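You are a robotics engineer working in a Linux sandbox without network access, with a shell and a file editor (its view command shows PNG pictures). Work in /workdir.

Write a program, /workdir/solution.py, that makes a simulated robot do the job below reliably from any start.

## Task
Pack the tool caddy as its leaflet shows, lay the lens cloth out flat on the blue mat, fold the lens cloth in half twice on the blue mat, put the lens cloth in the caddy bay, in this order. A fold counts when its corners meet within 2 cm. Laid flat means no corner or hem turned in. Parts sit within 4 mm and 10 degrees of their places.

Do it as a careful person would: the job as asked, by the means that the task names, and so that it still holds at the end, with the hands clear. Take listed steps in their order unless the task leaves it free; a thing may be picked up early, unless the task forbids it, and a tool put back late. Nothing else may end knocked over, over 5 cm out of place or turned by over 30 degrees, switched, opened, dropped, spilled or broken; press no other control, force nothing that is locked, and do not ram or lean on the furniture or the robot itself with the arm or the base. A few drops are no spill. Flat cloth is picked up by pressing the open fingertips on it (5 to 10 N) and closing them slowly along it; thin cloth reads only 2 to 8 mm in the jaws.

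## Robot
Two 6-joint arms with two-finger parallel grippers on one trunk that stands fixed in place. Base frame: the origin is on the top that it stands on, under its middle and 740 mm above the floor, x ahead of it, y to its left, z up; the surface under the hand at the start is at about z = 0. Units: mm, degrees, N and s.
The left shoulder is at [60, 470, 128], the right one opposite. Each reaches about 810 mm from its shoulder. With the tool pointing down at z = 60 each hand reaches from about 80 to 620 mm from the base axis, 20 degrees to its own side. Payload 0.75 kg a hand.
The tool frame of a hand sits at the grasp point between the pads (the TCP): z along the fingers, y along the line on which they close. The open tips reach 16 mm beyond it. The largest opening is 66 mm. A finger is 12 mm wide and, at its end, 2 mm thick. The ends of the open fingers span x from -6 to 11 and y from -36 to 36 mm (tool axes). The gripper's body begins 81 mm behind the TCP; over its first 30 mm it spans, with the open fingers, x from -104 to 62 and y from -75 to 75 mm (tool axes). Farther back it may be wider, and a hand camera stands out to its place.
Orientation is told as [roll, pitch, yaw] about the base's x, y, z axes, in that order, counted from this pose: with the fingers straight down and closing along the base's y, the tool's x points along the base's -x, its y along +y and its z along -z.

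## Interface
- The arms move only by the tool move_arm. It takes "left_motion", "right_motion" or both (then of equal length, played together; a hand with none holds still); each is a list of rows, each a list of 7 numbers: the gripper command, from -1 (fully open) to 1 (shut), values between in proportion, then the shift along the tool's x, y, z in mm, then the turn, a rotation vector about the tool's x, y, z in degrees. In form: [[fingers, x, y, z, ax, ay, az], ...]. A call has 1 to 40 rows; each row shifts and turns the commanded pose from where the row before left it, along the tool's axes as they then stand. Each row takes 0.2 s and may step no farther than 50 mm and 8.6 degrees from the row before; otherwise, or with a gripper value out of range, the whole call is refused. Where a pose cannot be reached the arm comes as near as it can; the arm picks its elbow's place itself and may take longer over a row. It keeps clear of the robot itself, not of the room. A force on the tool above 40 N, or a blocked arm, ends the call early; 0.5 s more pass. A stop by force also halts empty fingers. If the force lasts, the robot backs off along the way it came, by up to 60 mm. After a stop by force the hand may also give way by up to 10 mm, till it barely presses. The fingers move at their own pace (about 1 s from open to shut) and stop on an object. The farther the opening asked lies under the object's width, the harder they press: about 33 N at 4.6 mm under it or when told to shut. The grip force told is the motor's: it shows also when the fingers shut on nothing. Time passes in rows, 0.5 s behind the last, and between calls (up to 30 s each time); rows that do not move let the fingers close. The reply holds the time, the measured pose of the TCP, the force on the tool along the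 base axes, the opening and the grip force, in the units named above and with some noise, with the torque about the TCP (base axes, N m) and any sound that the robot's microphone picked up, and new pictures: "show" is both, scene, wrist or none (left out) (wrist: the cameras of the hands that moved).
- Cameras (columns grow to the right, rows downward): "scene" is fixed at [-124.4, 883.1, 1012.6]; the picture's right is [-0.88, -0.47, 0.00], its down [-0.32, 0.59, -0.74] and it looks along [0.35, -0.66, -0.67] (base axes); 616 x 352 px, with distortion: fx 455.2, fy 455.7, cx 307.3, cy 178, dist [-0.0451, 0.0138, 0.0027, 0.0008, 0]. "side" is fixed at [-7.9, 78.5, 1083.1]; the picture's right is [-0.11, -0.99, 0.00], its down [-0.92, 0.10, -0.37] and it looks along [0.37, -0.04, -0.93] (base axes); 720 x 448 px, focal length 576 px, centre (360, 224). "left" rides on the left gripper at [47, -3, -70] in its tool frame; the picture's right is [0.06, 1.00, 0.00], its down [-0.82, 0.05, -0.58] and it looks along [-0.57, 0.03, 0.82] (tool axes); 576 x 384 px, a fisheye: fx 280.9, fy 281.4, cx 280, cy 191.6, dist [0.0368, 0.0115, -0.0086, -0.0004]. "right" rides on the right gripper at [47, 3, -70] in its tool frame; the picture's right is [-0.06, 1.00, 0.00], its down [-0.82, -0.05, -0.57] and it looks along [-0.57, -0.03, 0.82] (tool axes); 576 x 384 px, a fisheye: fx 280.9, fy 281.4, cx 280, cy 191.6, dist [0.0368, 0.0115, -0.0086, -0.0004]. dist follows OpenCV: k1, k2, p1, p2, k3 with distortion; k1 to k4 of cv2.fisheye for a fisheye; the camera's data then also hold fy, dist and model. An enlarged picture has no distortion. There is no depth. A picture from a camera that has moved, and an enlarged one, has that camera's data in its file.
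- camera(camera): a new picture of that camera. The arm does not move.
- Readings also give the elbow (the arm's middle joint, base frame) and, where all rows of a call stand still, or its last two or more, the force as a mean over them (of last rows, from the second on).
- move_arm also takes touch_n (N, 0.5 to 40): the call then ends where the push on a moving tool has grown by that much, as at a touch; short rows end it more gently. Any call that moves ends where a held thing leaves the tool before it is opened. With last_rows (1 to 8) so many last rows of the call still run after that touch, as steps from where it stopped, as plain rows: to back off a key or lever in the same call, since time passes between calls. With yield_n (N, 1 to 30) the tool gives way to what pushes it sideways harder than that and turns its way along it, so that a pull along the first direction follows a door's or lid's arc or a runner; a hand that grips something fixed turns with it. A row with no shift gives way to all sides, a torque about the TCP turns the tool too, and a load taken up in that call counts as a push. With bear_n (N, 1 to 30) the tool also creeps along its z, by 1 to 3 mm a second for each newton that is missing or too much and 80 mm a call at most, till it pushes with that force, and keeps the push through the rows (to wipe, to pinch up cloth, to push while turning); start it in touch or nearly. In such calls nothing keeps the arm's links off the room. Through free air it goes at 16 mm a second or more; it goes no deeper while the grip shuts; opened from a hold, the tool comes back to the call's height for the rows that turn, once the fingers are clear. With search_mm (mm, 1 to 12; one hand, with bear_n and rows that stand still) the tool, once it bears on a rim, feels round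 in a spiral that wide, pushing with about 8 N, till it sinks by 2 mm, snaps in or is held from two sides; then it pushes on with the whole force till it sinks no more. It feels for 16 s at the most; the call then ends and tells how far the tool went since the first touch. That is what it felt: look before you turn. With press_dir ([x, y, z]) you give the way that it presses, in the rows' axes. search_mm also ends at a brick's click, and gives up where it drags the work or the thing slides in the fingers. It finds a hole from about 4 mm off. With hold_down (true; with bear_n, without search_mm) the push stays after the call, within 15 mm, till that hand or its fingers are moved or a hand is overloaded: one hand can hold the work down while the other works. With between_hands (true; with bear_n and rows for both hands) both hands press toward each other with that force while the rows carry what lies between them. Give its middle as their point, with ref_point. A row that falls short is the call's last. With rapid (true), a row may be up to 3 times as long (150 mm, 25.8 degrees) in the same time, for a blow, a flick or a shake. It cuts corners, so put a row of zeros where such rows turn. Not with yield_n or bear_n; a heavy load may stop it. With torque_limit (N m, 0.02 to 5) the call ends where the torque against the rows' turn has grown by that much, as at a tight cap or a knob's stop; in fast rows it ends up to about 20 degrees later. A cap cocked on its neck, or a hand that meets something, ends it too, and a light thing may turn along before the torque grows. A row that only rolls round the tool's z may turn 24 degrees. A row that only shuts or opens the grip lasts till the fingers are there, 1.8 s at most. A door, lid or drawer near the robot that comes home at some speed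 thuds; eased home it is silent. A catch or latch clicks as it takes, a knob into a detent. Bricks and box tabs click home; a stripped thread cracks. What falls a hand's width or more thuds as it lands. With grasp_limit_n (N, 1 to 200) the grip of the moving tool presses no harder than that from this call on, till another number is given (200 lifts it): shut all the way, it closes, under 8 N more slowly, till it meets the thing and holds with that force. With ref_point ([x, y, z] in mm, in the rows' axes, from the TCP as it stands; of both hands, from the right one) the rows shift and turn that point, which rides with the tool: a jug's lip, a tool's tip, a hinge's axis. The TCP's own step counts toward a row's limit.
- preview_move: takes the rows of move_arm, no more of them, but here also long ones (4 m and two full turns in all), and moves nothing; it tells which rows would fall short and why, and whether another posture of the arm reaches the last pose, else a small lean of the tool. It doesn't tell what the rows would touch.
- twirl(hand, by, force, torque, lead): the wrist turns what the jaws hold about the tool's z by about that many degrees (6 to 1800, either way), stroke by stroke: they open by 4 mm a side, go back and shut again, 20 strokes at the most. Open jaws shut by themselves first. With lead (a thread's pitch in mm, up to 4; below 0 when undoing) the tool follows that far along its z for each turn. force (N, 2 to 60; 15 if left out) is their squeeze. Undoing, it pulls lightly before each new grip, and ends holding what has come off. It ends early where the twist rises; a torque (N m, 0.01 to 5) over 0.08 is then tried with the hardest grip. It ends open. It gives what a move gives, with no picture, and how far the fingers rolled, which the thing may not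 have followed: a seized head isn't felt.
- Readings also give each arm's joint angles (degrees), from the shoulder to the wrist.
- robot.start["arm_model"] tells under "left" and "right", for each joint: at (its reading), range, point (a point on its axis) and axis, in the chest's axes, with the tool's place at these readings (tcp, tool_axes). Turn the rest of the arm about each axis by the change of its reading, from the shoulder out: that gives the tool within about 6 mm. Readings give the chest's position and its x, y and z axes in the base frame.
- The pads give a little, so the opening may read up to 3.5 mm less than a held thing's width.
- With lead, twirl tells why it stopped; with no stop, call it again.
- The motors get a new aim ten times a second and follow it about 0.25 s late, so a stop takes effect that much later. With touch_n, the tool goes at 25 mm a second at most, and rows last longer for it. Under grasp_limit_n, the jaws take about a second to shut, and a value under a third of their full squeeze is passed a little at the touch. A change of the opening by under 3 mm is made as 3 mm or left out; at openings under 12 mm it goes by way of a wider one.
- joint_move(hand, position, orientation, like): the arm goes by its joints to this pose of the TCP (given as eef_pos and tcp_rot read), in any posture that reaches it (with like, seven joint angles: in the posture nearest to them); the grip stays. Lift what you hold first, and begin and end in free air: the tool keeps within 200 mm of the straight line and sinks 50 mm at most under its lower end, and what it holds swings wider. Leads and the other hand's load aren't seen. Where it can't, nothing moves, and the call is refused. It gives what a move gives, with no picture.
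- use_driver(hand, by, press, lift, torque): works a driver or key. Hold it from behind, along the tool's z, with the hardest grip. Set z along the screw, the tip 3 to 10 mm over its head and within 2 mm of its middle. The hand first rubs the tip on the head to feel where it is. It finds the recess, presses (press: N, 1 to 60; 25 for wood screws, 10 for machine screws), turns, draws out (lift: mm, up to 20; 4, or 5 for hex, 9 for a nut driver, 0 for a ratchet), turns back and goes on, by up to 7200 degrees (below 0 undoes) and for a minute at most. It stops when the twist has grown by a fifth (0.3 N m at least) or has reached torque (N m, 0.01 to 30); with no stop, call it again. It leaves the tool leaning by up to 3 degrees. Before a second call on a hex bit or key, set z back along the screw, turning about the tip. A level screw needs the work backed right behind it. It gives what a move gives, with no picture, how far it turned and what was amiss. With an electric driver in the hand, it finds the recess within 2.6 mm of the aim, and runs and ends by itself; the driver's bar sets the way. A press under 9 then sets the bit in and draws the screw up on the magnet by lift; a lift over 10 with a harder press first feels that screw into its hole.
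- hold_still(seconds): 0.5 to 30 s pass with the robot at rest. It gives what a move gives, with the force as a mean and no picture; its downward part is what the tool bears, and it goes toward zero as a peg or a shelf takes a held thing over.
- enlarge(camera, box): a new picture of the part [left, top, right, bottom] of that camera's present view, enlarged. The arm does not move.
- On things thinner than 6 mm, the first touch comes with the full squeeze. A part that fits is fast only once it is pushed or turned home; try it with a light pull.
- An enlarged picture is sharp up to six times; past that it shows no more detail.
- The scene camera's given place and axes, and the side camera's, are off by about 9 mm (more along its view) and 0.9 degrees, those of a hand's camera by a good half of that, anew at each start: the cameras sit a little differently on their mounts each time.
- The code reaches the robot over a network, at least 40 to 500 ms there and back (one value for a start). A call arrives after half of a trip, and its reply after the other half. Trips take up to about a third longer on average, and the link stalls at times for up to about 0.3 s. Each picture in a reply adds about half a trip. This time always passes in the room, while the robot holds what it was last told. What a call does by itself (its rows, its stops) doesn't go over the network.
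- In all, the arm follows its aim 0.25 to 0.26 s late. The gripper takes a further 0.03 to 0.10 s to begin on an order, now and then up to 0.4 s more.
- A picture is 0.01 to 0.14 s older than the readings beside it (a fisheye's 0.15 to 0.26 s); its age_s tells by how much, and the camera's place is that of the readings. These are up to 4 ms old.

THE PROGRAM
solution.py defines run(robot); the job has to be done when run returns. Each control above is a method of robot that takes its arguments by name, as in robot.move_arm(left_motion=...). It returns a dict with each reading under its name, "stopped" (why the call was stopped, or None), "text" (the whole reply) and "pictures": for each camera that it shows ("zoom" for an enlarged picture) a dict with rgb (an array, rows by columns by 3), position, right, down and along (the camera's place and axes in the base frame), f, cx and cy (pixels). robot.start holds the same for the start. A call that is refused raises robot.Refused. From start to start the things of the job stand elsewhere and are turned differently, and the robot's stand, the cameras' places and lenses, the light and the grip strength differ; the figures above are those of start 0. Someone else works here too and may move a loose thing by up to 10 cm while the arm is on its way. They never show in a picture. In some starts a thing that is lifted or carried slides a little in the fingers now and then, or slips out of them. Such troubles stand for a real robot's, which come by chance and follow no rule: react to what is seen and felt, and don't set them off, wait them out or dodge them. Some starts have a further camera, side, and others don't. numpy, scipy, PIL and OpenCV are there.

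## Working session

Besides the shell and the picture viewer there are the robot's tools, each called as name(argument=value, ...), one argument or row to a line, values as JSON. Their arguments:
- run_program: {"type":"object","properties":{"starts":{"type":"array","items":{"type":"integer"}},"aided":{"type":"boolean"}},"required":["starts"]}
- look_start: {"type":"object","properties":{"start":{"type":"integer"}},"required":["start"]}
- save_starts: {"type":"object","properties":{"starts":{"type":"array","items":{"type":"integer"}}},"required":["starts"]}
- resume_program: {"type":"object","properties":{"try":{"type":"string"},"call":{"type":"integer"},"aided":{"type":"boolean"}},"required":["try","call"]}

Start 0 reads:
time_s: 0.0
left_eef_pos: [396.8, 469.4, 296.4]
left_tcp_rot: [0.1, 0.7, 0.0]
left_force: [-0.4, 0.5, 0.1]
left_torque: [0.04, -0.04, -0.01]
left_grip_width: 66.1
left_grip_force: 0.0
left_joint angles: [0.2, -2.5, 0.0, 79.9, -0.1, 103.4, 0.1]
left_elbow: [106.0, 470.0, 430.0]
right_eef_pos: [289.5, -301.6, 301.8]
right_tcp_rot: [-0.2, 0.4, 0.1]
right_force: [-0.1, 0.8, 0.0]
right_torque: [0.0, 0.02, 0.02]
right_grip_width: 66.1
right_grip_force: 0.2
right_joint angles: [36.2, -12.3, 0.0, 89.3, 0.2, 103.5, 36.1]
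right_elbow: [55.0, -473.8, 434.0]
chest position: [0.0, 0.1, 128.0]
chest axes: [[1.0, 0.0, 0.0], [0.0, 1.0, 0.0], [0.0, 0.0, 1.0]]
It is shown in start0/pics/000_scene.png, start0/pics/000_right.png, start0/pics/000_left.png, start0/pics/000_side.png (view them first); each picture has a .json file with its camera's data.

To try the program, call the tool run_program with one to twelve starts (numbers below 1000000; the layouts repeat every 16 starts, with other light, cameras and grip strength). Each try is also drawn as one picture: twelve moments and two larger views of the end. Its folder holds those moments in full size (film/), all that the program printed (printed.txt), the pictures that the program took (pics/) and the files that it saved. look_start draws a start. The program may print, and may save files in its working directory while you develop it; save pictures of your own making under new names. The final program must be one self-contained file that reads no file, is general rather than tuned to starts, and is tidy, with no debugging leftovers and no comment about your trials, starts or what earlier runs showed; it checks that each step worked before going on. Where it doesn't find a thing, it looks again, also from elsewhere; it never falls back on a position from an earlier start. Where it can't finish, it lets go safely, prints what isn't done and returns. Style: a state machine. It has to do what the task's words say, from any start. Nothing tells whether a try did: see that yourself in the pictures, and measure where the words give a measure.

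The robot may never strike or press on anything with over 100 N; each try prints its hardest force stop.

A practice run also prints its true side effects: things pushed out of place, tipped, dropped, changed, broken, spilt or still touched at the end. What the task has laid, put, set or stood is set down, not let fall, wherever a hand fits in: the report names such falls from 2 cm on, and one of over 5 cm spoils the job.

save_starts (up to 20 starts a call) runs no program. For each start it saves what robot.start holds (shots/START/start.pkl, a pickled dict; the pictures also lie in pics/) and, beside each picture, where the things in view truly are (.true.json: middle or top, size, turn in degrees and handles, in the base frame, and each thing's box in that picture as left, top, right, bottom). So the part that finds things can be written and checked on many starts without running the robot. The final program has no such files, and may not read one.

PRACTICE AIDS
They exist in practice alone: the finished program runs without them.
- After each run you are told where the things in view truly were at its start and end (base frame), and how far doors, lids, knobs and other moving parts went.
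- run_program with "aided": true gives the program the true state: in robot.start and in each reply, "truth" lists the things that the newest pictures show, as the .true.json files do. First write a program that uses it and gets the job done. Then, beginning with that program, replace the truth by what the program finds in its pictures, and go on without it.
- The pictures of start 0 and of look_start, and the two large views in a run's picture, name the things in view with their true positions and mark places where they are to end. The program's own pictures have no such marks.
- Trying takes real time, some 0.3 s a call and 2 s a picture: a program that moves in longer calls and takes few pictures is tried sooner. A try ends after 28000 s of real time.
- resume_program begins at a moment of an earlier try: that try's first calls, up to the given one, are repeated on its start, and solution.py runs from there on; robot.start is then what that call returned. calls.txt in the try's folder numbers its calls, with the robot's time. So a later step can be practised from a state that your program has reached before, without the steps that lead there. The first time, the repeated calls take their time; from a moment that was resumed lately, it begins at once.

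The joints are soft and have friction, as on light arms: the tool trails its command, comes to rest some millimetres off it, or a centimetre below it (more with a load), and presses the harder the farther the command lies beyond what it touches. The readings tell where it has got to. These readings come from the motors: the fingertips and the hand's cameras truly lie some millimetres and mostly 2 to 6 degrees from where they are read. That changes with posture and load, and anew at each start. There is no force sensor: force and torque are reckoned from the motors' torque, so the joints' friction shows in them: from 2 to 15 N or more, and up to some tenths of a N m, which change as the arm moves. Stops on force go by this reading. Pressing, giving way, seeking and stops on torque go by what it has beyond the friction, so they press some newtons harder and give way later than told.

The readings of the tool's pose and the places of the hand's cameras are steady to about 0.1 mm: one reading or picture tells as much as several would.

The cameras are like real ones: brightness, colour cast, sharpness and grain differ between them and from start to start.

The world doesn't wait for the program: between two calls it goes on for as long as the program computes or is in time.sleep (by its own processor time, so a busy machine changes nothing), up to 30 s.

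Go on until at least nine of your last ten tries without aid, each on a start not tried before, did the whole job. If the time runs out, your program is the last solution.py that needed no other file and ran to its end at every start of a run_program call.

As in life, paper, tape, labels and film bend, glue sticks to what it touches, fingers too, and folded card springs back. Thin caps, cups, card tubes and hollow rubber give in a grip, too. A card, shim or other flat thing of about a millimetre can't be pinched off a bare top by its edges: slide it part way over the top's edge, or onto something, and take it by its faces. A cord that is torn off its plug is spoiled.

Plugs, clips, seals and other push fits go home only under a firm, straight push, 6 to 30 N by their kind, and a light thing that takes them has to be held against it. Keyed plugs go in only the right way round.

```bash
cd /workdir; ls -laR . | head -50; nproc; free -g; python3 -c "import cv2, scipy, numpy; print(cv2.__version__, scipy.__version__, numpy.__version__)"; python3 --version
```

```text
.:
total 16
drwxr-xr-x  4 agent agent 4096 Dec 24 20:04 .
drwxr-xr-x 22 root  root  4096 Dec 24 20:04 ..
drwxr-xr-x  2 agent agent 4096 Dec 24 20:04 pics
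drwxr-xr-x  3 agent agent 4096 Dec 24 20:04 start0

./pics:
total 8
drwxr-xr-x 2 agent agent 4096 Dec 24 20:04 .
drwxr-xr-x 4 agent agent 4096 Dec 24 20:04 ..

./start0:
total 12
drwxr-xr-x 3 agent agent 4096 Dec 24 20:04 .
drwxr-xr-x 4 agent agent 4096 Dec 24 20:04 ..
drwxr-xr-x 2 agent agent 4096 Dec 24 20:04 pics

./start0/pics:
total 1396
drwxr-xr-x 2 agent agent   4096 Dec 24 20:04 .
drwxr-xr-x 3 agent agent   4096 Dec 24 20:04 ..
-rw-r--r-- 1 agent agent    270 Jan  1  1970 000_left.json
-rw-r--r-- 1 agent agent 267422 Jan  1  1970 000_left.png
-rw-r--r-- 1 agent agent    274 Jan  1  1970 000_right.json
-rw-r--r-- 1 agent agent 348077 Jan  1  1970 000_right.png
-rw-r--r-- 1 agent agent    276 Jan  1  1970 000_scene.json
-rw-r--r-- 1 agent agent 316664 Jan  1  1970 000_scene.png
-rw-r--r-- 1 agent agent    194 Jan  1  1970 000_side.json
-rw-r--r-- 1 agent agent 463203 Jan  1  1970 000_side.png
2
               total        used        free      shared  buff/cache   available
Mem:               3           0           3           0           0           3
Swap:              0           0           0
4.12.0 1.16.1 2.3.5
Python 3.13.15
```

View /workdir/start0/pics/000_scene.png

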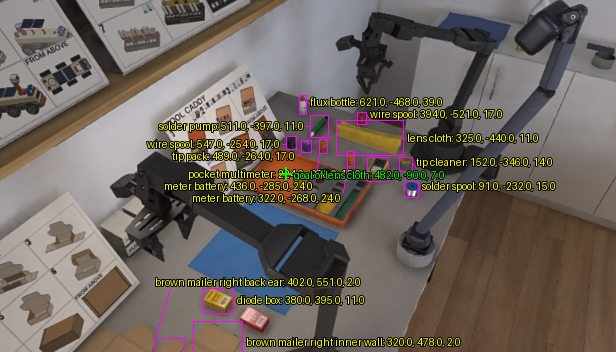

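View /workdir/start0/pics/000_side.png

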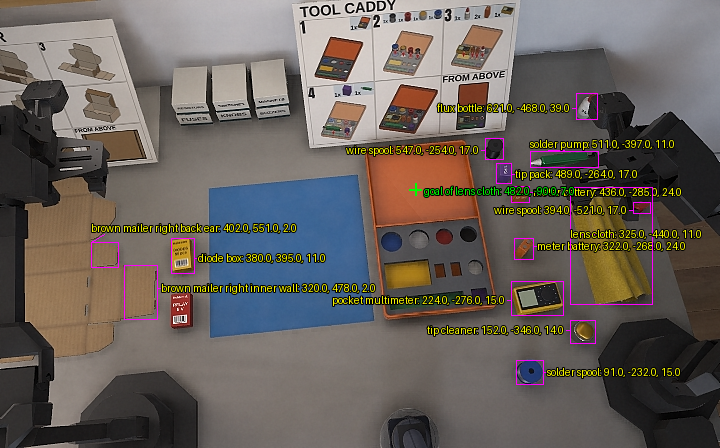

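View /workdir/start0/pics/000_left.png

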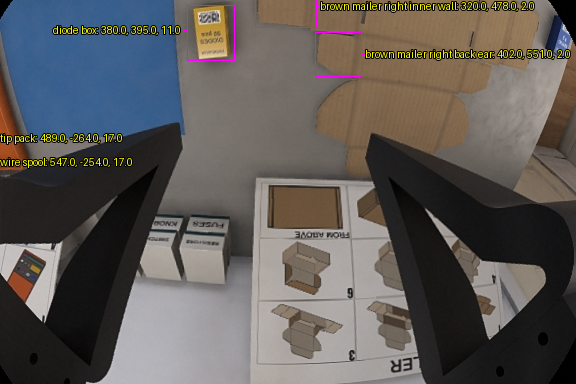

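View /workdir/start0/pics/000_right.png

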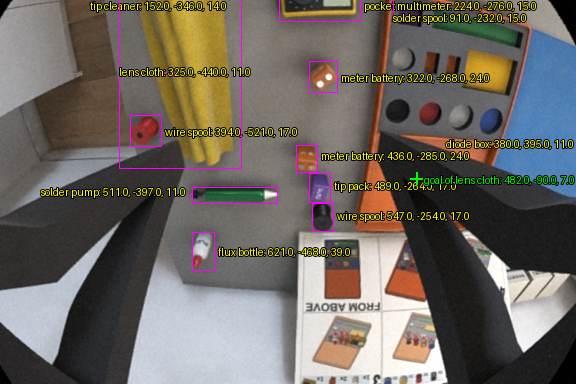

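save_starts(
  starts=[0,1,2,3,4,5,6,7,8,9,10,11,12,13,14,15],
)

```text
shots/0: start.pkl, pics/000_scene.true.json, pics/000_right.true.json, pics/000_left.true.json, pics/000_side.true.json
shots/1: start.pkl, pics/000_scene.true.json, pics/000_right.true.json, pics/000_left.true.json, pics/000_side.true.json
shots/2: start.pkl, pics/000_scene.true.json, pics/000_right.true.json, pics/000_left.true.json, pics/000_side.true.json
shots/3: start.pkl, pics/000_scene.true.json, pics/000_right.true.json, pics/000_left.true.json, pics/000_side.true.json
shots/4: start.pkl, pics/000_scene.true.json, pics/000_right.true.json, pics/000_left.true.json, pics/000_side.true.json
shots/5: start.pkl, pics/000_scene.true.json, pics/000_right.true.json, pics/000_left.true.json, pics/000_side.true.json
shots/6: start.pkl, pics/000_scene.true.json, pics/000_right.true.json, pics/000_left.true.json, pics/000_side.true.json
shots/7: start.pkl, pics/000_scene.true.json, pics/000_right.true.json, pics/000_left.true.json, pics/000_side.true.json
shots/8: start.pkl, pics/000_scene.true.json, pics/000_right.true.json, pics/000_left.true.json, pics/000_side.true.json
shots/9: start.pkl, pics/000_scene.true.json, pics/000_right.true.json, pics/000_left.true.json, pics/000_side.true.json
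shots/10: start.pkl, pics/000_scene.true.json, pics/000_right.true.json, pics/000_left.true.json, pics/000_side.true.json
shots/11: start.pkl, pics/000_scene.true.json, pics/000_right.true.json, pics/000_left.true.json, pics/000_side.true.json
shots/12: start.pkl, pics/000_scene.true.json, pics/000_right.true.json, pics/000_left.true.json, pics/000_side.true.json
shots/13: start.pkl, pics/000_scene.true.json, pics/000_right.true.json, pics/000_left.true.json, pics/000_side.true.json
shots/14: start.pkl, pics/000_scene.true.json, pics/000_right.true.json, pics/000_left.true.json, pics/000_side.true.json
shots/15: start.pkl, pics/000_scene.true.json, pics/000_right.true.json, pics/000_left.true.json, pics/000_side.true.json
```

```bash
cd /workdir; cat start0/pics/*.json; ls -R shots | head -40
```

```text
{"position": [350.0, 465.7, 367.5], "right": [-0.06, 0.9982, 0.0017], "down": [0.8231, 0.0485, 0.5657], "along": [0.5647, 0.0354, -0.8245], "f": 280.9, "cx": 280.0, "cy": 191.6, "fy": 281.4, "dist": [0.0368, 0.0115, -0.0086, -0.0004], "model": "fisheye", "age_s": 0.182}{"position": [243.5, -298.4, 372.2], "right": [0.0575, 0.9983, -0.0028], "down": [0.8209, -0.0457, 0.5692], "along": [0.5681, -0.035, -0.8222], "f": 280.9, "cx": 280.0, "cy": 191.6, "fy": 281.4, "dist": [0.0368, 0.0115, -0.0086, -0.0004], "model": "fisheye", "age_s": 0.224}{"position": [-124.4, 883.1, 1012.6], "right": [-0.8803, -0.4744, 0.0], "down": [-0.3168, 0.5878, -0.7444], "along": [0.3531, -0.6553, -0.6678], "f": 455.2, "cx": 307.3, "cy": 178.0, "fy": 455.7, "dist": [-0.0451, 0.0138, 0.0027, 0.0008, 0], "model": "radial", "age_s": 0.077}{"position": [-7.9, 78.5, 1083.1], "right": [-0.1057, -0.9944, 0.0], "down": [-0.924, 0.0982, -0.3696], "along": [0.3676, -0.0391, -0.9292], "f": 575.9, "cx": 360.0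, "cy": 224.0, "age_s": 0.059}shots:
0
1
10
11
12
13
14
15
2
3
4
5
6
7
8
9

shots/0:
pics
start.pkl

shots/0/pics:
000_left.json
000_left.png
000_left.true.json
000_right.json
000_right.png
000_right.true.json
000_scene.json
000_scene.png
000_scene.true.json
000_side.json
000_side.png
000_side.true.json

shots/1:
pics
start.pkl
```

```bash
cd /workdir; python3 -c "
import json,pickle,pprint
import numpy as np
for c in ['side','scene','left','right']:
    d=json.load(open(f'shots/0/pics/000_{c}.true.json'))
    print(c); 
    for x in (d if isinstance(d,list) else d.items()): print('  ',x)
s=pickle.load(open('shots/0/start.pkl','rb'))
for k,v in s.items():
    if k=='pictures':
        for c,p in v.items(): print(c,{a:(b.shape if hasattr(b,'shape') and b.size>10 else b) for a,b in p.items()})
    else: print(k,v)
"; ls shots/*/pics | grep -c side.png
```

```text
side
   ('time_s', 0.0)
   ('things', [{'name': 'solder pump', 'centre': [511.0, -397.0, 11.0], 'size': [140.0, 21.0, 21.0], 'yaw': 91.0, 'tilt': 0, 'foot_top_z': [0.0, 21.0], 'box': [530, 151, 598, 167]}, {'name': 'tip pack', 'centre': [489.0, -264.0, 17.0], 'size': [28.0, 24.0, 34.0], 'yaw': 170.0, 'tilt': 0, 'foot_top_z': [0.0, 34.0], 'box': [496, 163, 511, 183]}, {'name': 'pocket multimeter', 'centre': [224.0, -276.0, 15.0], 'size': [84.0, 50.0, 29.0], 'yaw': -86.0, 'tilt': 0, 'foot_top_z': [0.0, 29.0], 'box': [511, 281, 563, 315]}, {'name': 'meter battery', 'centre': [436.0, -285.0, 24.0], 'size': [17.0, 26.0, 48.0], 'yaw': -5.0, 'tilt': 0, 'foot_top_z': [0.0, 48.0], 'box': [511, 186, 529, 202]}, {'name': 'meter battery', 'centre': [322.0, -268.0, 24.0], 'size': [17.0, 26.0, 48.0], 'yaw': 44.0, 'tilt': 0, 'foot_top_z': [0.0, 48.0], 'box': [514, 238, 533, 259]}, {'name': 'flux bottle', 'centre': [621.0, -468.0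, 39.0], 'size': [28.0, 28.0, 78.0], 'yaw': 178.0, 'tilt': 0, 'foot_top_z': [0.0, 78.0], 'box': [576, 93, 597, 119]}, {'name': 'solder spool', 'centre': [91.0, -232.0, 15.0], 'size': [40.0, 40.0, 30.0], 'yaw': -4.0, 'tilt': 0, 'foot_top_z': [0.0, 30.0], 'box': [516, 360, 543, 384]}, {'name': 'tip cleaner', 'centre': [152.0, -346.0, 14.0], 'size': [38.0, 38.0, 28.0], 'yaw': 83.0, 'tilt': 0, 'foot_top_z': [0.0, 28.0], 'box': [570, 320, 595, 343]}, {'name': 'wire spool', 'centre': [394.0, -521.0, 17.0], 'size': [32.0, 32.0, 34.0], 'yaw': -64.0, 'tilt': 0, 'foot_top_z': [0.0, 34.0], 'box': [633, 202, 650, 213]}, {'name': 'wire spool', 'centre': [547.0, -254.0, 17.0], 'size': [32.0, 32.0, 34.0], 'yaw': -142.0, 'tilt': 0, 'foot_top_z': [0.0, 34.0], 'box': [485, 138, 503, 159]}, {'name': 'lens cloth', 'centre': [325.0, -440.0, 11.0], 'corners': [[203.0, -391.0, 1.0], [212.0, -504.0, 1.0], [451.0, -471.0, 1.0], [439.0, -394.0, 1.0]], 'top_z': 40.0, 'own_corners': [[203.0, -391.0, 1.0], [212.0, -504.0, 1.0], [451.0, -471.0, 1.0], [439.0, -394.0, 1.0]], 'lies_open': 0.42, 'box': [570, 187, 652, 304]}, {'name': 'blue mat', 'top': [370.0, 190.0, 2.0], 'size': [310.0, 310.0], 'yaw': -90.0}, {'name': 'caddy bay', 'top': [482.0, -90.0, 7.0], 'size': [200.0, 164.0], 'yaw': -90.0}, {'name': 'diode box', 'centre': [380.0, 395.0, 11.0], 'size': [36.0, 62.0, 21.0], 'yaw': -86.0, 'tilt': 0, 'foot_top_z': [0.0, 21.0], 'box': [171, 238, 194, 273]}, {'name': 'brown mailer right inner wall', 'centre': [320.0, 478.0, 2.0], 'handles': [[320.0, 458.0, 2.0]], 'moves': 'turns', 'axis': [-1.0, 0.0, 0.0], 'pivot': [320.0, 507.0, 2.0], 'now': 0.0, 'shut_open': [90.0, 0.0], 'box': [124, 265, 157, 319]}, {'name': 'brown mailer right back ear', 'centre': [402.0, 551.0, 2.0], 'handles': [[398.0, 533.0, 2.0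]], 'moves': 'turns', 'axis': [-1.0, 0.0, 0.0], 'pivot': [404.0, 575.0, 2.0], 'now': 0.0, 'shut_open': [90.0, 0.0], 'box': [91, 242, 118, 267]}])
scene
   ('time_s', 0.0)
   ('things', [{'name': 'solder pump', 'centre': [511.0, -397.0, 11.0], 'size': [140.0, 21.0, 21.0], 'yaw': 91.0, 'tilt': 0, 'foot_top_z': [0.0, 21.0], 'box': [310, 115, 328, 137]}, {'name': 'tip pack', 'centre': [489.0, -264.0, 17.0], 'size': [28.0, 24.0, 34.0], 'yaw': 170.0, 'tilt': 0, 'foot_top_z': [0.0, 34.0], 'box': [301, 140, 311, 152]}, {'name': 'pocket multimeter', 'centre': [224.0, -276.0, 15.0], 'size': [84.0, 50.0, 29.0], 'yaw': -86.0, 'tilt': 0, 'foot_top_z': [0.0, 29.0], 'box': [367, 157, 388, 181]}, {'name': 'meter battery', 'centre': [436.0, -285.0, 24.0], 'size': [17.0, 26.0, 48.0], 'yaw': -5.0, 'tilt': 0, 'foot_top_z': [0.0, 48.0], 'box': [319, 139, 327, 153]}, {'name': 'meter battery', 'centre': [322.0, -268.0, 24.0], 'size': [17.0, 26.0, 48.0], 'yaw': 44.0, 'tilt': 0, 'foot_top_z': [0.0, 48.0], 'box': [347, 151, 354, 166]}, {'name': 'flux bottle', 'centre': [621.0, -468.0, 39.0], 'size': [28.0, 28.0, 78.0], 'yaw': 178.0, 'tilt': 0, 'foot_top_z': [0.0, 78.0], 'box': [299, 95, 306, 114]}, {'name': 'solder spool', 'centre': [91.0, -232.0, 15.0], 'size': [40.0, 40.0, 30.0], 'yaw': -4.0, 'tilt': 0, 'foot_top_z': [0.0, 30.0], 'box': [404, 181, 418, 197]}, {'name': 'tip cleaner', 'centre': [152.0, -346.0, 14.0], 'size': [38.0, 38.0, 28.0], 'yaw': 83.0, 'tilt': 0, 'foot_top_z': [0.0, 28.0], 'box': [399, 157, 412, 171]}, {'name': 'wire spool', 'centre': [394.0, -521.0, 17.0], 'size': [32.0, 32.0, 34.0], 'yaw': -64.0, 'tilt': 0, 'foot_top_z': [0.0, 34.0], 'box': [357, 112, 366, 124]}, {'name': 'wire spool', 'centre': [547.0, -254.0, 17.0], 'size': [32.0, 32.0, 34.0], 'yaw': -142.0, 'tilt': 0, 'foot_top_z':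 [0.0, 34.0], 'box': [286, 136, 296, 149]}, {'name': 'lens cloth', 'centre': [325.0, -440.0, 11.0], 'corners': [[203.0, -391.0, 1.0], [212.0, -504.0, 1.0], [451.0, -471.0, 1.0], [439.0, -394.0, 1.0]], 'top_z': 40.0, 'own_corners': [[203.0, -391.0, 1.0], [212.0, -504.0, 1.0], [451.0, -471.0, 1.0], [439.0, -394.0, 1.0]], 'lies_open': 0.42, 'box': [336, 120, 403, 155]}, {'name': 'blue mat', 'top': [370.0, 190.0, 2.0], 'size': [310.0, 310.0], 'yaw': -90.0}, {'name': 'caddy bay', 'top': [482.0, -90.0, 7.0], 'size': [200.0, 164.0], 'yaw': -90.0}, {'name': 'diode box', 'centre': [380.0, 395.0, 11.0], 'size': [36.0, 62.0, 21.0], 'yaw': -86.0, 'tilt': 0, 'foot_top_z': [0.0, 21.0], 'box': [203, 288, 233, 313]}, {'name': 'brown mailer right inner wall', 'centre': [320.0, 478.0, 2.0], 'handles': [[320.0, 458.0, 2.0]], 'moves': 'turns', 'axis': [-1.0, 0.0, 0.0], 'pivot': [320.0, 507.0, 2.0], 'now': 0.0, 'shut_open': [90.0, 0.0], 'box': [193, 321, 242, 360]}, {'name': 'brown mailer right back ear', 'centre': [402.0, 551.0, 2.0], 'handles': [[398.0, 533.0, 2.0]], 'moves': 'turns', 'axis': [-1.0, 0.0, 0.0], 'pivot': [404.0, 575.0, 2.0], 'now': 0.0, 'shut_open': [90.0, 0.0], 'box': [155, 338, 185, 361]}])
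left
   ('time_s', 0.0)
   ('things', [{'name': 'solder pump', 'centre': [511.0, -397.0, 11.0], 'size': [140.0, 21.0, 21.0], 'yaw': 91.0, 'tilt': 0, 'foot_top_z': [0.0, 21.0]}, {'name': 'tip pack', 'centre': [489.0, -264.0, 17.0], 'size': [28.0, 24.0, 34.0], 'yaw': 170.0, 'tilt': 0, 'foot_top_z': [0.0, 34.0], 'box': [-51, 132, -47, 143]}, {'name': 'pocket multimeter', 'centre': [224.0, -276.0, 15.0], 'size': [84.0, 50.0, 29.0], 'yaw': -86.0, 'tilt': 0, 'foot_top_z': [0.0, 29.0]}, {'name': 'meter battery', 'centre': [436.0, -285.0, 24.0], 'size': [17.0, 26.0, 48.0], 'yaw': -5.0, 'tilt': 0, 'foot_top_z': [0.0, 48.0]}, {'name': 'meter battery', 'centre': [322.0, -268.0, 24.0], 'size': [17.0, 26.0, 48.0], 'yaw': 44.0, 'tilt': 0, 'foot_top_z': [0.0, 48.0]}, {'name': 'flux bottle', 'centre': [621.0, -468.0, 39.0], 'size': [28.0, 28.0, 78.0], 'yaw': 178.0, 'tilt': 0, 'foot_top_z': [0.0, 78.0]}, {'name': 'solder spool', 'centre': [91.0, -232.0, 15.0], 'size': [40.0, 40.0, 30.0], 'yaw': -4.0, 'tilt': 0, 'foot_top_z': [0.0, 30.0]}, {'name': 'tip cleaner', 'centre': [152.0, -346.0, 14.0], 'size': [38.0, 38.0, 28.0], 'yaw': 83.0, 'tilt': 0, 'foot_top_z': [0.0, 28.0]}, {'name': 'wire spool', 'centre': [394.0, -521.0, 17.0], 'size': [32.0, 32.0, 34.0], 'yaw': -64.0, 'tilt': 0, 'foot_top_z': [0.0, 34.0]}, {'name': 'wire spool', 'centre': [547.0, -254.0, 17.0], 'size': [32.0, 32.0, 34.0], 'yaw': -142.0, 'tilt': 0, 'foot_top_z': [0.0, 34.0], 'box': [-53, 149, -36, 171]}, {'name': 'lens cloth', 'centre': [325.0, -440.0, 11.0], 'corners': [[203.0, -391.0, 1.0], [212.0, -504.0, 1.0], [451.0, -471.0, 1.0], [439.0, -394.0, 1.0]], 'top_z': 40.0, 'own_corners': [[203.0, -391.0, 1.0], [212.0, -504.0, 1.0], [451.0, -471.0, 1.0], [439.0, -394.0, 1.0]], 'lies_open': 0.42}, {'name': 'blue mat', 'top':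 [370.0, 190.0, 2.0], 'size': [310.0, 310.0], 'yaw': -90.0}, {'name': 'caddy bay', 'top': [482.0, -90.0, 7.0], 'size': [200.0, 164.0], 'yaw': -90.0}, {'name': 'diode box', 'centre': [380.0, 395.0, 11.0], 'size': [36.0, 62.0, 21.0], 'yaw': -86.0, 'tilt': 0, 'foot_top_z': [0.0, 21.0], 'box': [187, 5, 234, 60]}, {'name': 'brown mailer right inner wall', 'centre': [320.0, 478.0, 2.0], 'handles': [[320.0, 458.0, 2.0]], 'moves': 'turns', 'axis': [-1.0, 0.0, 0.0], 'pivot': [320.0, 507.0, 2.0], 'now': 0.0, 'shut_open': [90.0, 0.0], 'box': [255, -57, 316, 27]}, {'name': 'brown mailer right back ear', 'centre': [402.0, 551.0, 2.0], 'handles': [[398.0, 533.0, 2.0]], 'moves': 'turns', 'axis': [-1.0, 0.0, 0.0], 'pivot': [404.0, 575.0, 2.0], 'now': 0.0, 'shut_open': [90.0, 0.0], 'box': [315, 32, 361, 76]}])
right
   ('time_s', 0.0)
   ('things', [{'name': 'solder pump', 'centre': [511.0, -397.0, 11.0], 'size': [140.0, 21.0, 21.0], 'yaw': 91.0, 'tilt': 0, 'foot_top_z': [0.0, 21.0], 'box': [192, 187, 277, 203]}, {'name': 'tip pack', 'centre': [489.0, -264.0, 17.0], 'size': [28.0, 24.0, 34.0], 'yaw': 170.0, 'tilt': 0, 'foot_top_z': [0.0, 34.0], 'box': [309, 173, 330, 202]}, {'name': 'pocket multimeter', 'centre': [224.0, -276.0, 15.0], 'size': [84.0, 50.0, 29.0], 'yaw': -86.0, 'tilt': 0, 'foot_top_z': [0.0, 29.0], 'box': [279, -32, 360, 21]}, {'name': 'meter battery', 'centre': [436.0, -285.0, 24.0], 'size': [17.0, 26.0, 48.0], 'yaw': -5.0, 'tilt': 0, 'foot_top_z': [0.0, 48.0], 'box': [296, 145, 317, 172]}, {'name': 'meter battery', 'centre': [322.0, -268.0, 24.0], 'size': [17.0, 26.0, 48.0], 'yaw': 44.0, 'tilt': 0, 'foot_top_z': [0.0, 48.0], 'box': [309, 61, 337, 92]}, {'name': 'flux bottle', 'centre': [621.0, -468.0, 39.0], 'size': [28.0, 28.0, 78.0], 'yaw': 178.0, 'tilt': 0, 'foot_top_z':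 [0.0, 78.0], 'box': [192, 232, 214, 270]}, {'name': 'solder spool', 'centre': [91.0, -232.0, 15.0], 'size': [40.0, 40.0, 30.0], 'yaw': -4.0, 'tilt': 0, 'foot_top_z': [0.0, 30.0], 'box': [331, -134, 389, -86]}, {'name': 'tip cleaner', 'centre': [152.0, -346.0, 14.0], 'size': [38.0, 38.0, 28.0], 'yaw': 83.0, 'tilt': 0, 'foot_top_z': [0.0, 28.0], 'box': [233, -84, 273, -46]}, {'name': 'wire spool', 'centre': [394.0, -521.0, 17.0], 'size': [32.0, 32.0, 34.0], 'yaw': -64.0, 'tilt': 0, 'foot_top_z': [0.0, 34.0], 'box': [130, 115, 161, 146]}, {'name': 'wire spool', 'centre': [547.0, -254.0, 17.0], 'size': [32.0, 32.0, 34.0], 'yaw': -142.0, 'tilt': 0, 'foot_top_z': [0.0, 34.0], 'box': [312, 203, 333, 231]}, {'name': 'lens cloth', 'centre': [325.0, -440.0, 11.0], 'corners': [[203.0, -391.0, 1.0], [212.0, -504.0, 1.0], [451.0, -471.0, 1.0], [439.0, -394.0, 1.0]], 'top_z': 40.0, 'own_corners': [[203.0, -391.0, 1.0], [212.0, -504.0, 1.0], [451.0, -471.0, 1.0], [439.0, -394.0, 1.0]], 'lies_open': 0.42, 'box': [119, -21, 241, 168]}, {'name': 'blue mat', 'top': [370.0, 190.0, 2.0], 'size': [310.0, 310.0], 'yaw': -90.0}, {'name': 'caddy bay', 'top': [482.0, -90.0, 7.0], 'size': [200.0, 164.0], 'yaw': -90.0}, {'name': 'diode box', 'centre': [380.0, 395.0, 11.0], 'size': [36.0, 62.0, 21.0], 'yaw': -86.0, 'tilt': 0, 'foot_top_z': [0.0, 21.0], 'box': [601, 137, 613, 167]}, {'name': 'brown mailer right inner wall', 'centre': [320.0, 478.0, 2.0], 'handles': [[320.0, 458.0, 2.0]], 'moves': 'turns', 'axis': [-1.0, 0.0, 0.0], 'pivot': [320.0, 507.0, 2.0], 'now': 0.0, 'shut_open': [90.0, 0.0]}, {'name': 'brown mailer right back ear', 'centre': [402.0, 551.0, 2.0], 'handles': [[398.0, 533.0, 2.0]], 'moves': 'turns', 'axis': [-1.0, 0.0, 0.0], 'pivot': [404.0, 575.0, 2.0], 'now': 0.0, 'shut_open':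 [90.0, 0.0]}])
stopped None
text time_s: 0.0
left_eef_pos: [396.8, 469.4, 296.4]
left_tcp_rot: [0.1, 0.7, 0.0]
left_force: [-0.4, 0.5, 0.1]
left_torque: [0.04, -0.04, -0.01]
left_grip_width: 66.1
left_grip_force: 0.0
left_joint angles: [0.2, -2.5, 0.0, 79.9, -0.1, 103.4, 0.1]
left_elbow: [106.0, 470.0, 430.0]
right_eef_pos: [289.5, -301.6, 301.8]
right_tcp_rot: [-0.2, 0.4, 0.1]
right_force: [-0.1, 0.8, 0.0]
right_torque: [0.0, 0.02, 0.02]
right_grip_width: 66.1
right_grip_force: 0.2
right_joint angles: [36.2, -12.3, 0.0, 89.3, 0.2, 103.5, 36.1]
right_elbow: [55.0, -473.8, 434.0]
chest position: [0.0, 0.1, 128.0]
chest axes: [[1.0, 0.0, 0.0], [0.0, 1.0, 0.0], [0.0, 0.0, 1.0]]
time_s 0.0
left_eef_pos [396.8, 469.4, 296.4]
left_tcp_rot [0.1, 0.7, 0.0]
left_force [-0.4, 0.5, 0.1]
left_torque [0.04, -0.04, -0.01]
left_grip_width 66.1
left_grip_force 0.0
left_joint angles [0.2, -2.5, 0.0, 79.9, -0.1, 103.4, 0.1]
left_elbow [106.0, 470.0, 430.0]
right_eef_pos [289.5, -301.6, 301.8]
right_tcp_rot [-0.2, 0.4, 0.1]
right_force [-0.1, 0.8, 0.0]
right_torque [0.0, 0.02, 0.02]
right_grip_width 66.1
right_grip_force 0.2
right_joint angles [36.2, -12.3, 0.0, 89.3, 0.2, 103.5, 36.1]
right_elbow [55.0, -473.8, 434.0]
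chest position [0.0, 0.1, 128.0]
chest axes [[1.0, 0.0, 0.0], [0.0, 1.0, 0.0], [0.0, 0.0, 1.0]]
scene {'position': array([-124.4,  883.1, 1012.6]), 'right': array([-0.8803, -0.4744,  0.    ]), 'down': array([-0.3168,  0.5878, -0.7444]), 'along': array([ 0.3531, -0.6553, -0.6678]), 'f': 455.2, 'cx': 307.3, 'cy': 178.0, 'fy': 455.7, 'dist': array([-0.0451,  0.0138,  0.0027,  0.0008,  0.    ]), 'model': 'radial', 'age_s': 0.077, 'rgb': (352, 616, 3)}
right {'position': array([ 243.5, -298.4,  372.2]), 'right': array([ 0.0575,  0.9983, -0.0028]), 'down': array([ 0.8209, -0.0457,  0.5692]), 'along': array([ 0.5681, -0.035 , -0.8222]), 'f': 280.9, 'cx': 280.0, 'cy': 191.6, 'fy': 281.4, 'dist': array([ 0.0368,  0.0115, -0.0086, -0.0004]), 'model': 'fisheye', 'age_s': 0.224, 'rgb': (384, 576, 3)}
left {'position': array([350. , 465.7, 367.5]), 'right': array([-0.06  ,  0.9982,  0.0017]), 'down': array([0.8231, 0.0485, 0.5657]), 'along': array([ 0.5647,  0.0354, -0.8245]), 'f': 280.9, 'cx': 280.0, 'cy': 191.6, 'fy': 281.4, 'dist': array([ 0.0368,  0.0115, -0.0086, -0.0004]), 'model': 'fisheye', 'age_s': 0.182, 'rgb': (384, 576, 3)}
side {'position': array([  -7.9,   78.5, 1083.1]), 'right': array([-0.1057, -0.9944,  0.    ]), 'down': array([-0.924 ,  0.0982, -0.3696]), 'along': array([ 0.3676, -0.0391, -0.9292]), 'f': 575.9, 'cx': 360.0, 'cy': 224.0, 'age_s': 0.059, 'rgb': (448, 720, 3)}
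arm_model {'left': {'at': [0.15, -2.52, 0.0, 79.85, -0.05, 103.37, 0.06], 'range': [[-175.0, 175.0], [-104.0, 70.0], [0.0, 0.0], [2.0, 178.0], [-175.0, 175.0], [-105.0, 126.0], [-175.0, 175.0]], 'point': [[60.0, 470.0, -48.0], [60.0, 470.0, 0.0], [60.0, 470.0, 0.0], [106.3, 469.9, 302.4], [301.5, 469.4, 346.2], [399.0, 469.1, 368.1], [397.7, 469.2, 263.4]], 'axis': [[0.0, 0.0, -1.0], [0.0027, 1.0, 0.0], [0.0, 0.0, 0.0], [0.0027, 1.0, 0.0], [-0.9757, 0.0026, -0.2193], [0.0025, 1.0, 0.0009], [0.0124, -0.001, 0.9999]], 'slides': [False, False, False, False, False, False, False], 'tcp': [396.6, 469.3, 168.4], 'tool_axes': [[-0.9999, 0.0006, 0.0116], [0.0006, 1.0, 0.001], [-0.0116, 0.001, -0.9999]]}, 'right': {'at': [36.17, -12.34, 0.0, 89.3, 0.17, 103.53, 36.07], 'range': [[-175.0, 175.0], [-104.0, 70.0], [0.0, 0.0], [2.0, 178.0], [-175.0, 175.0], [-105.0, 126.0], [-175.0, 175.0]], 'point': [[60.0, -470.0, -48.0], [60.0, -470.0, 0.0], [60.0, -470.0, 0.0], [55.2, -473.5, 305.8], [212.5, -358.5, 351.0], [291.1, -301.0, 373.6], [290.2, -301.3, 268.8]], 'axis': [[0.0, 0.0, 1.0], [-0.5902, 0.8073, 0.0], [0.0, 0.0, 0.0], [-0.5902, 0.8073, 0.0], [0.7864, 0.5749, 0.2258], [-0.5907, 0.8069, 0.0028], [-0.0084, -0.0026, -1.0]], 'slides': [False, False, False, False, False, False, False], 'tcp': [289.5, -301.6, 173.8], 'tool_axes': [[-1.0, -0.0016, 0.0076], [-0.0016, 1.0, -0.0026], [-0.0076, -0.0026, -1.0]]}}
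16
```

```bash
cd /workdir; mkdir -p tmp; cat > mont.py <<'E'
import sys,cv2,numpy as np
def mont(files,out,cols=2,scale=1.0,labels=True):
    ims=[cv2.imread(f) for f in files]
    h=max(i.shape[0] for i in ims); w=max(i.shape[1] for i in ims)
    rows=(len(ims)+cols-1)//cols
    M=np.zeros((rows*h,cols*w,3),np.uint8)
    for k,(i,f) in enumerate(zip(ims,files)):
        r,c=divmod(k,cols)
        i=i.copy()
        if labels: cv2.putText(i,f[-40:],(4,14),0,0.5,(0,255,255),1)
        M[r*h:r*h+i.shape[0],c*w:c*w+i.shape[1]]=i
    if scale!=1: M=cv2.resize(M,None,fx=scale,fy=scale,interpolation=cv2.INTER_AREA if scale<1 else cv2.INTER_CUBIC)
    cv2.imwrite(out,M)
if __name__=='__main__':
    mont(sys.argv[4:],sys.argv[1],int(sys.argv[2]),float(sys.argv[3]))
E
python3 mont.py tmp/a.png 2 1 shots/{0,1,2,3,4,5}/pics/000_side.png
python3 mont.py tmp/b.png 2 1 shots/{6,7,8,9,10,11}/pics/000_side.png
python3 mont.py tmp/c.png 2 1 shots/{12,13,14,15}/pics/000_side.png
```

```text
(no output)
```

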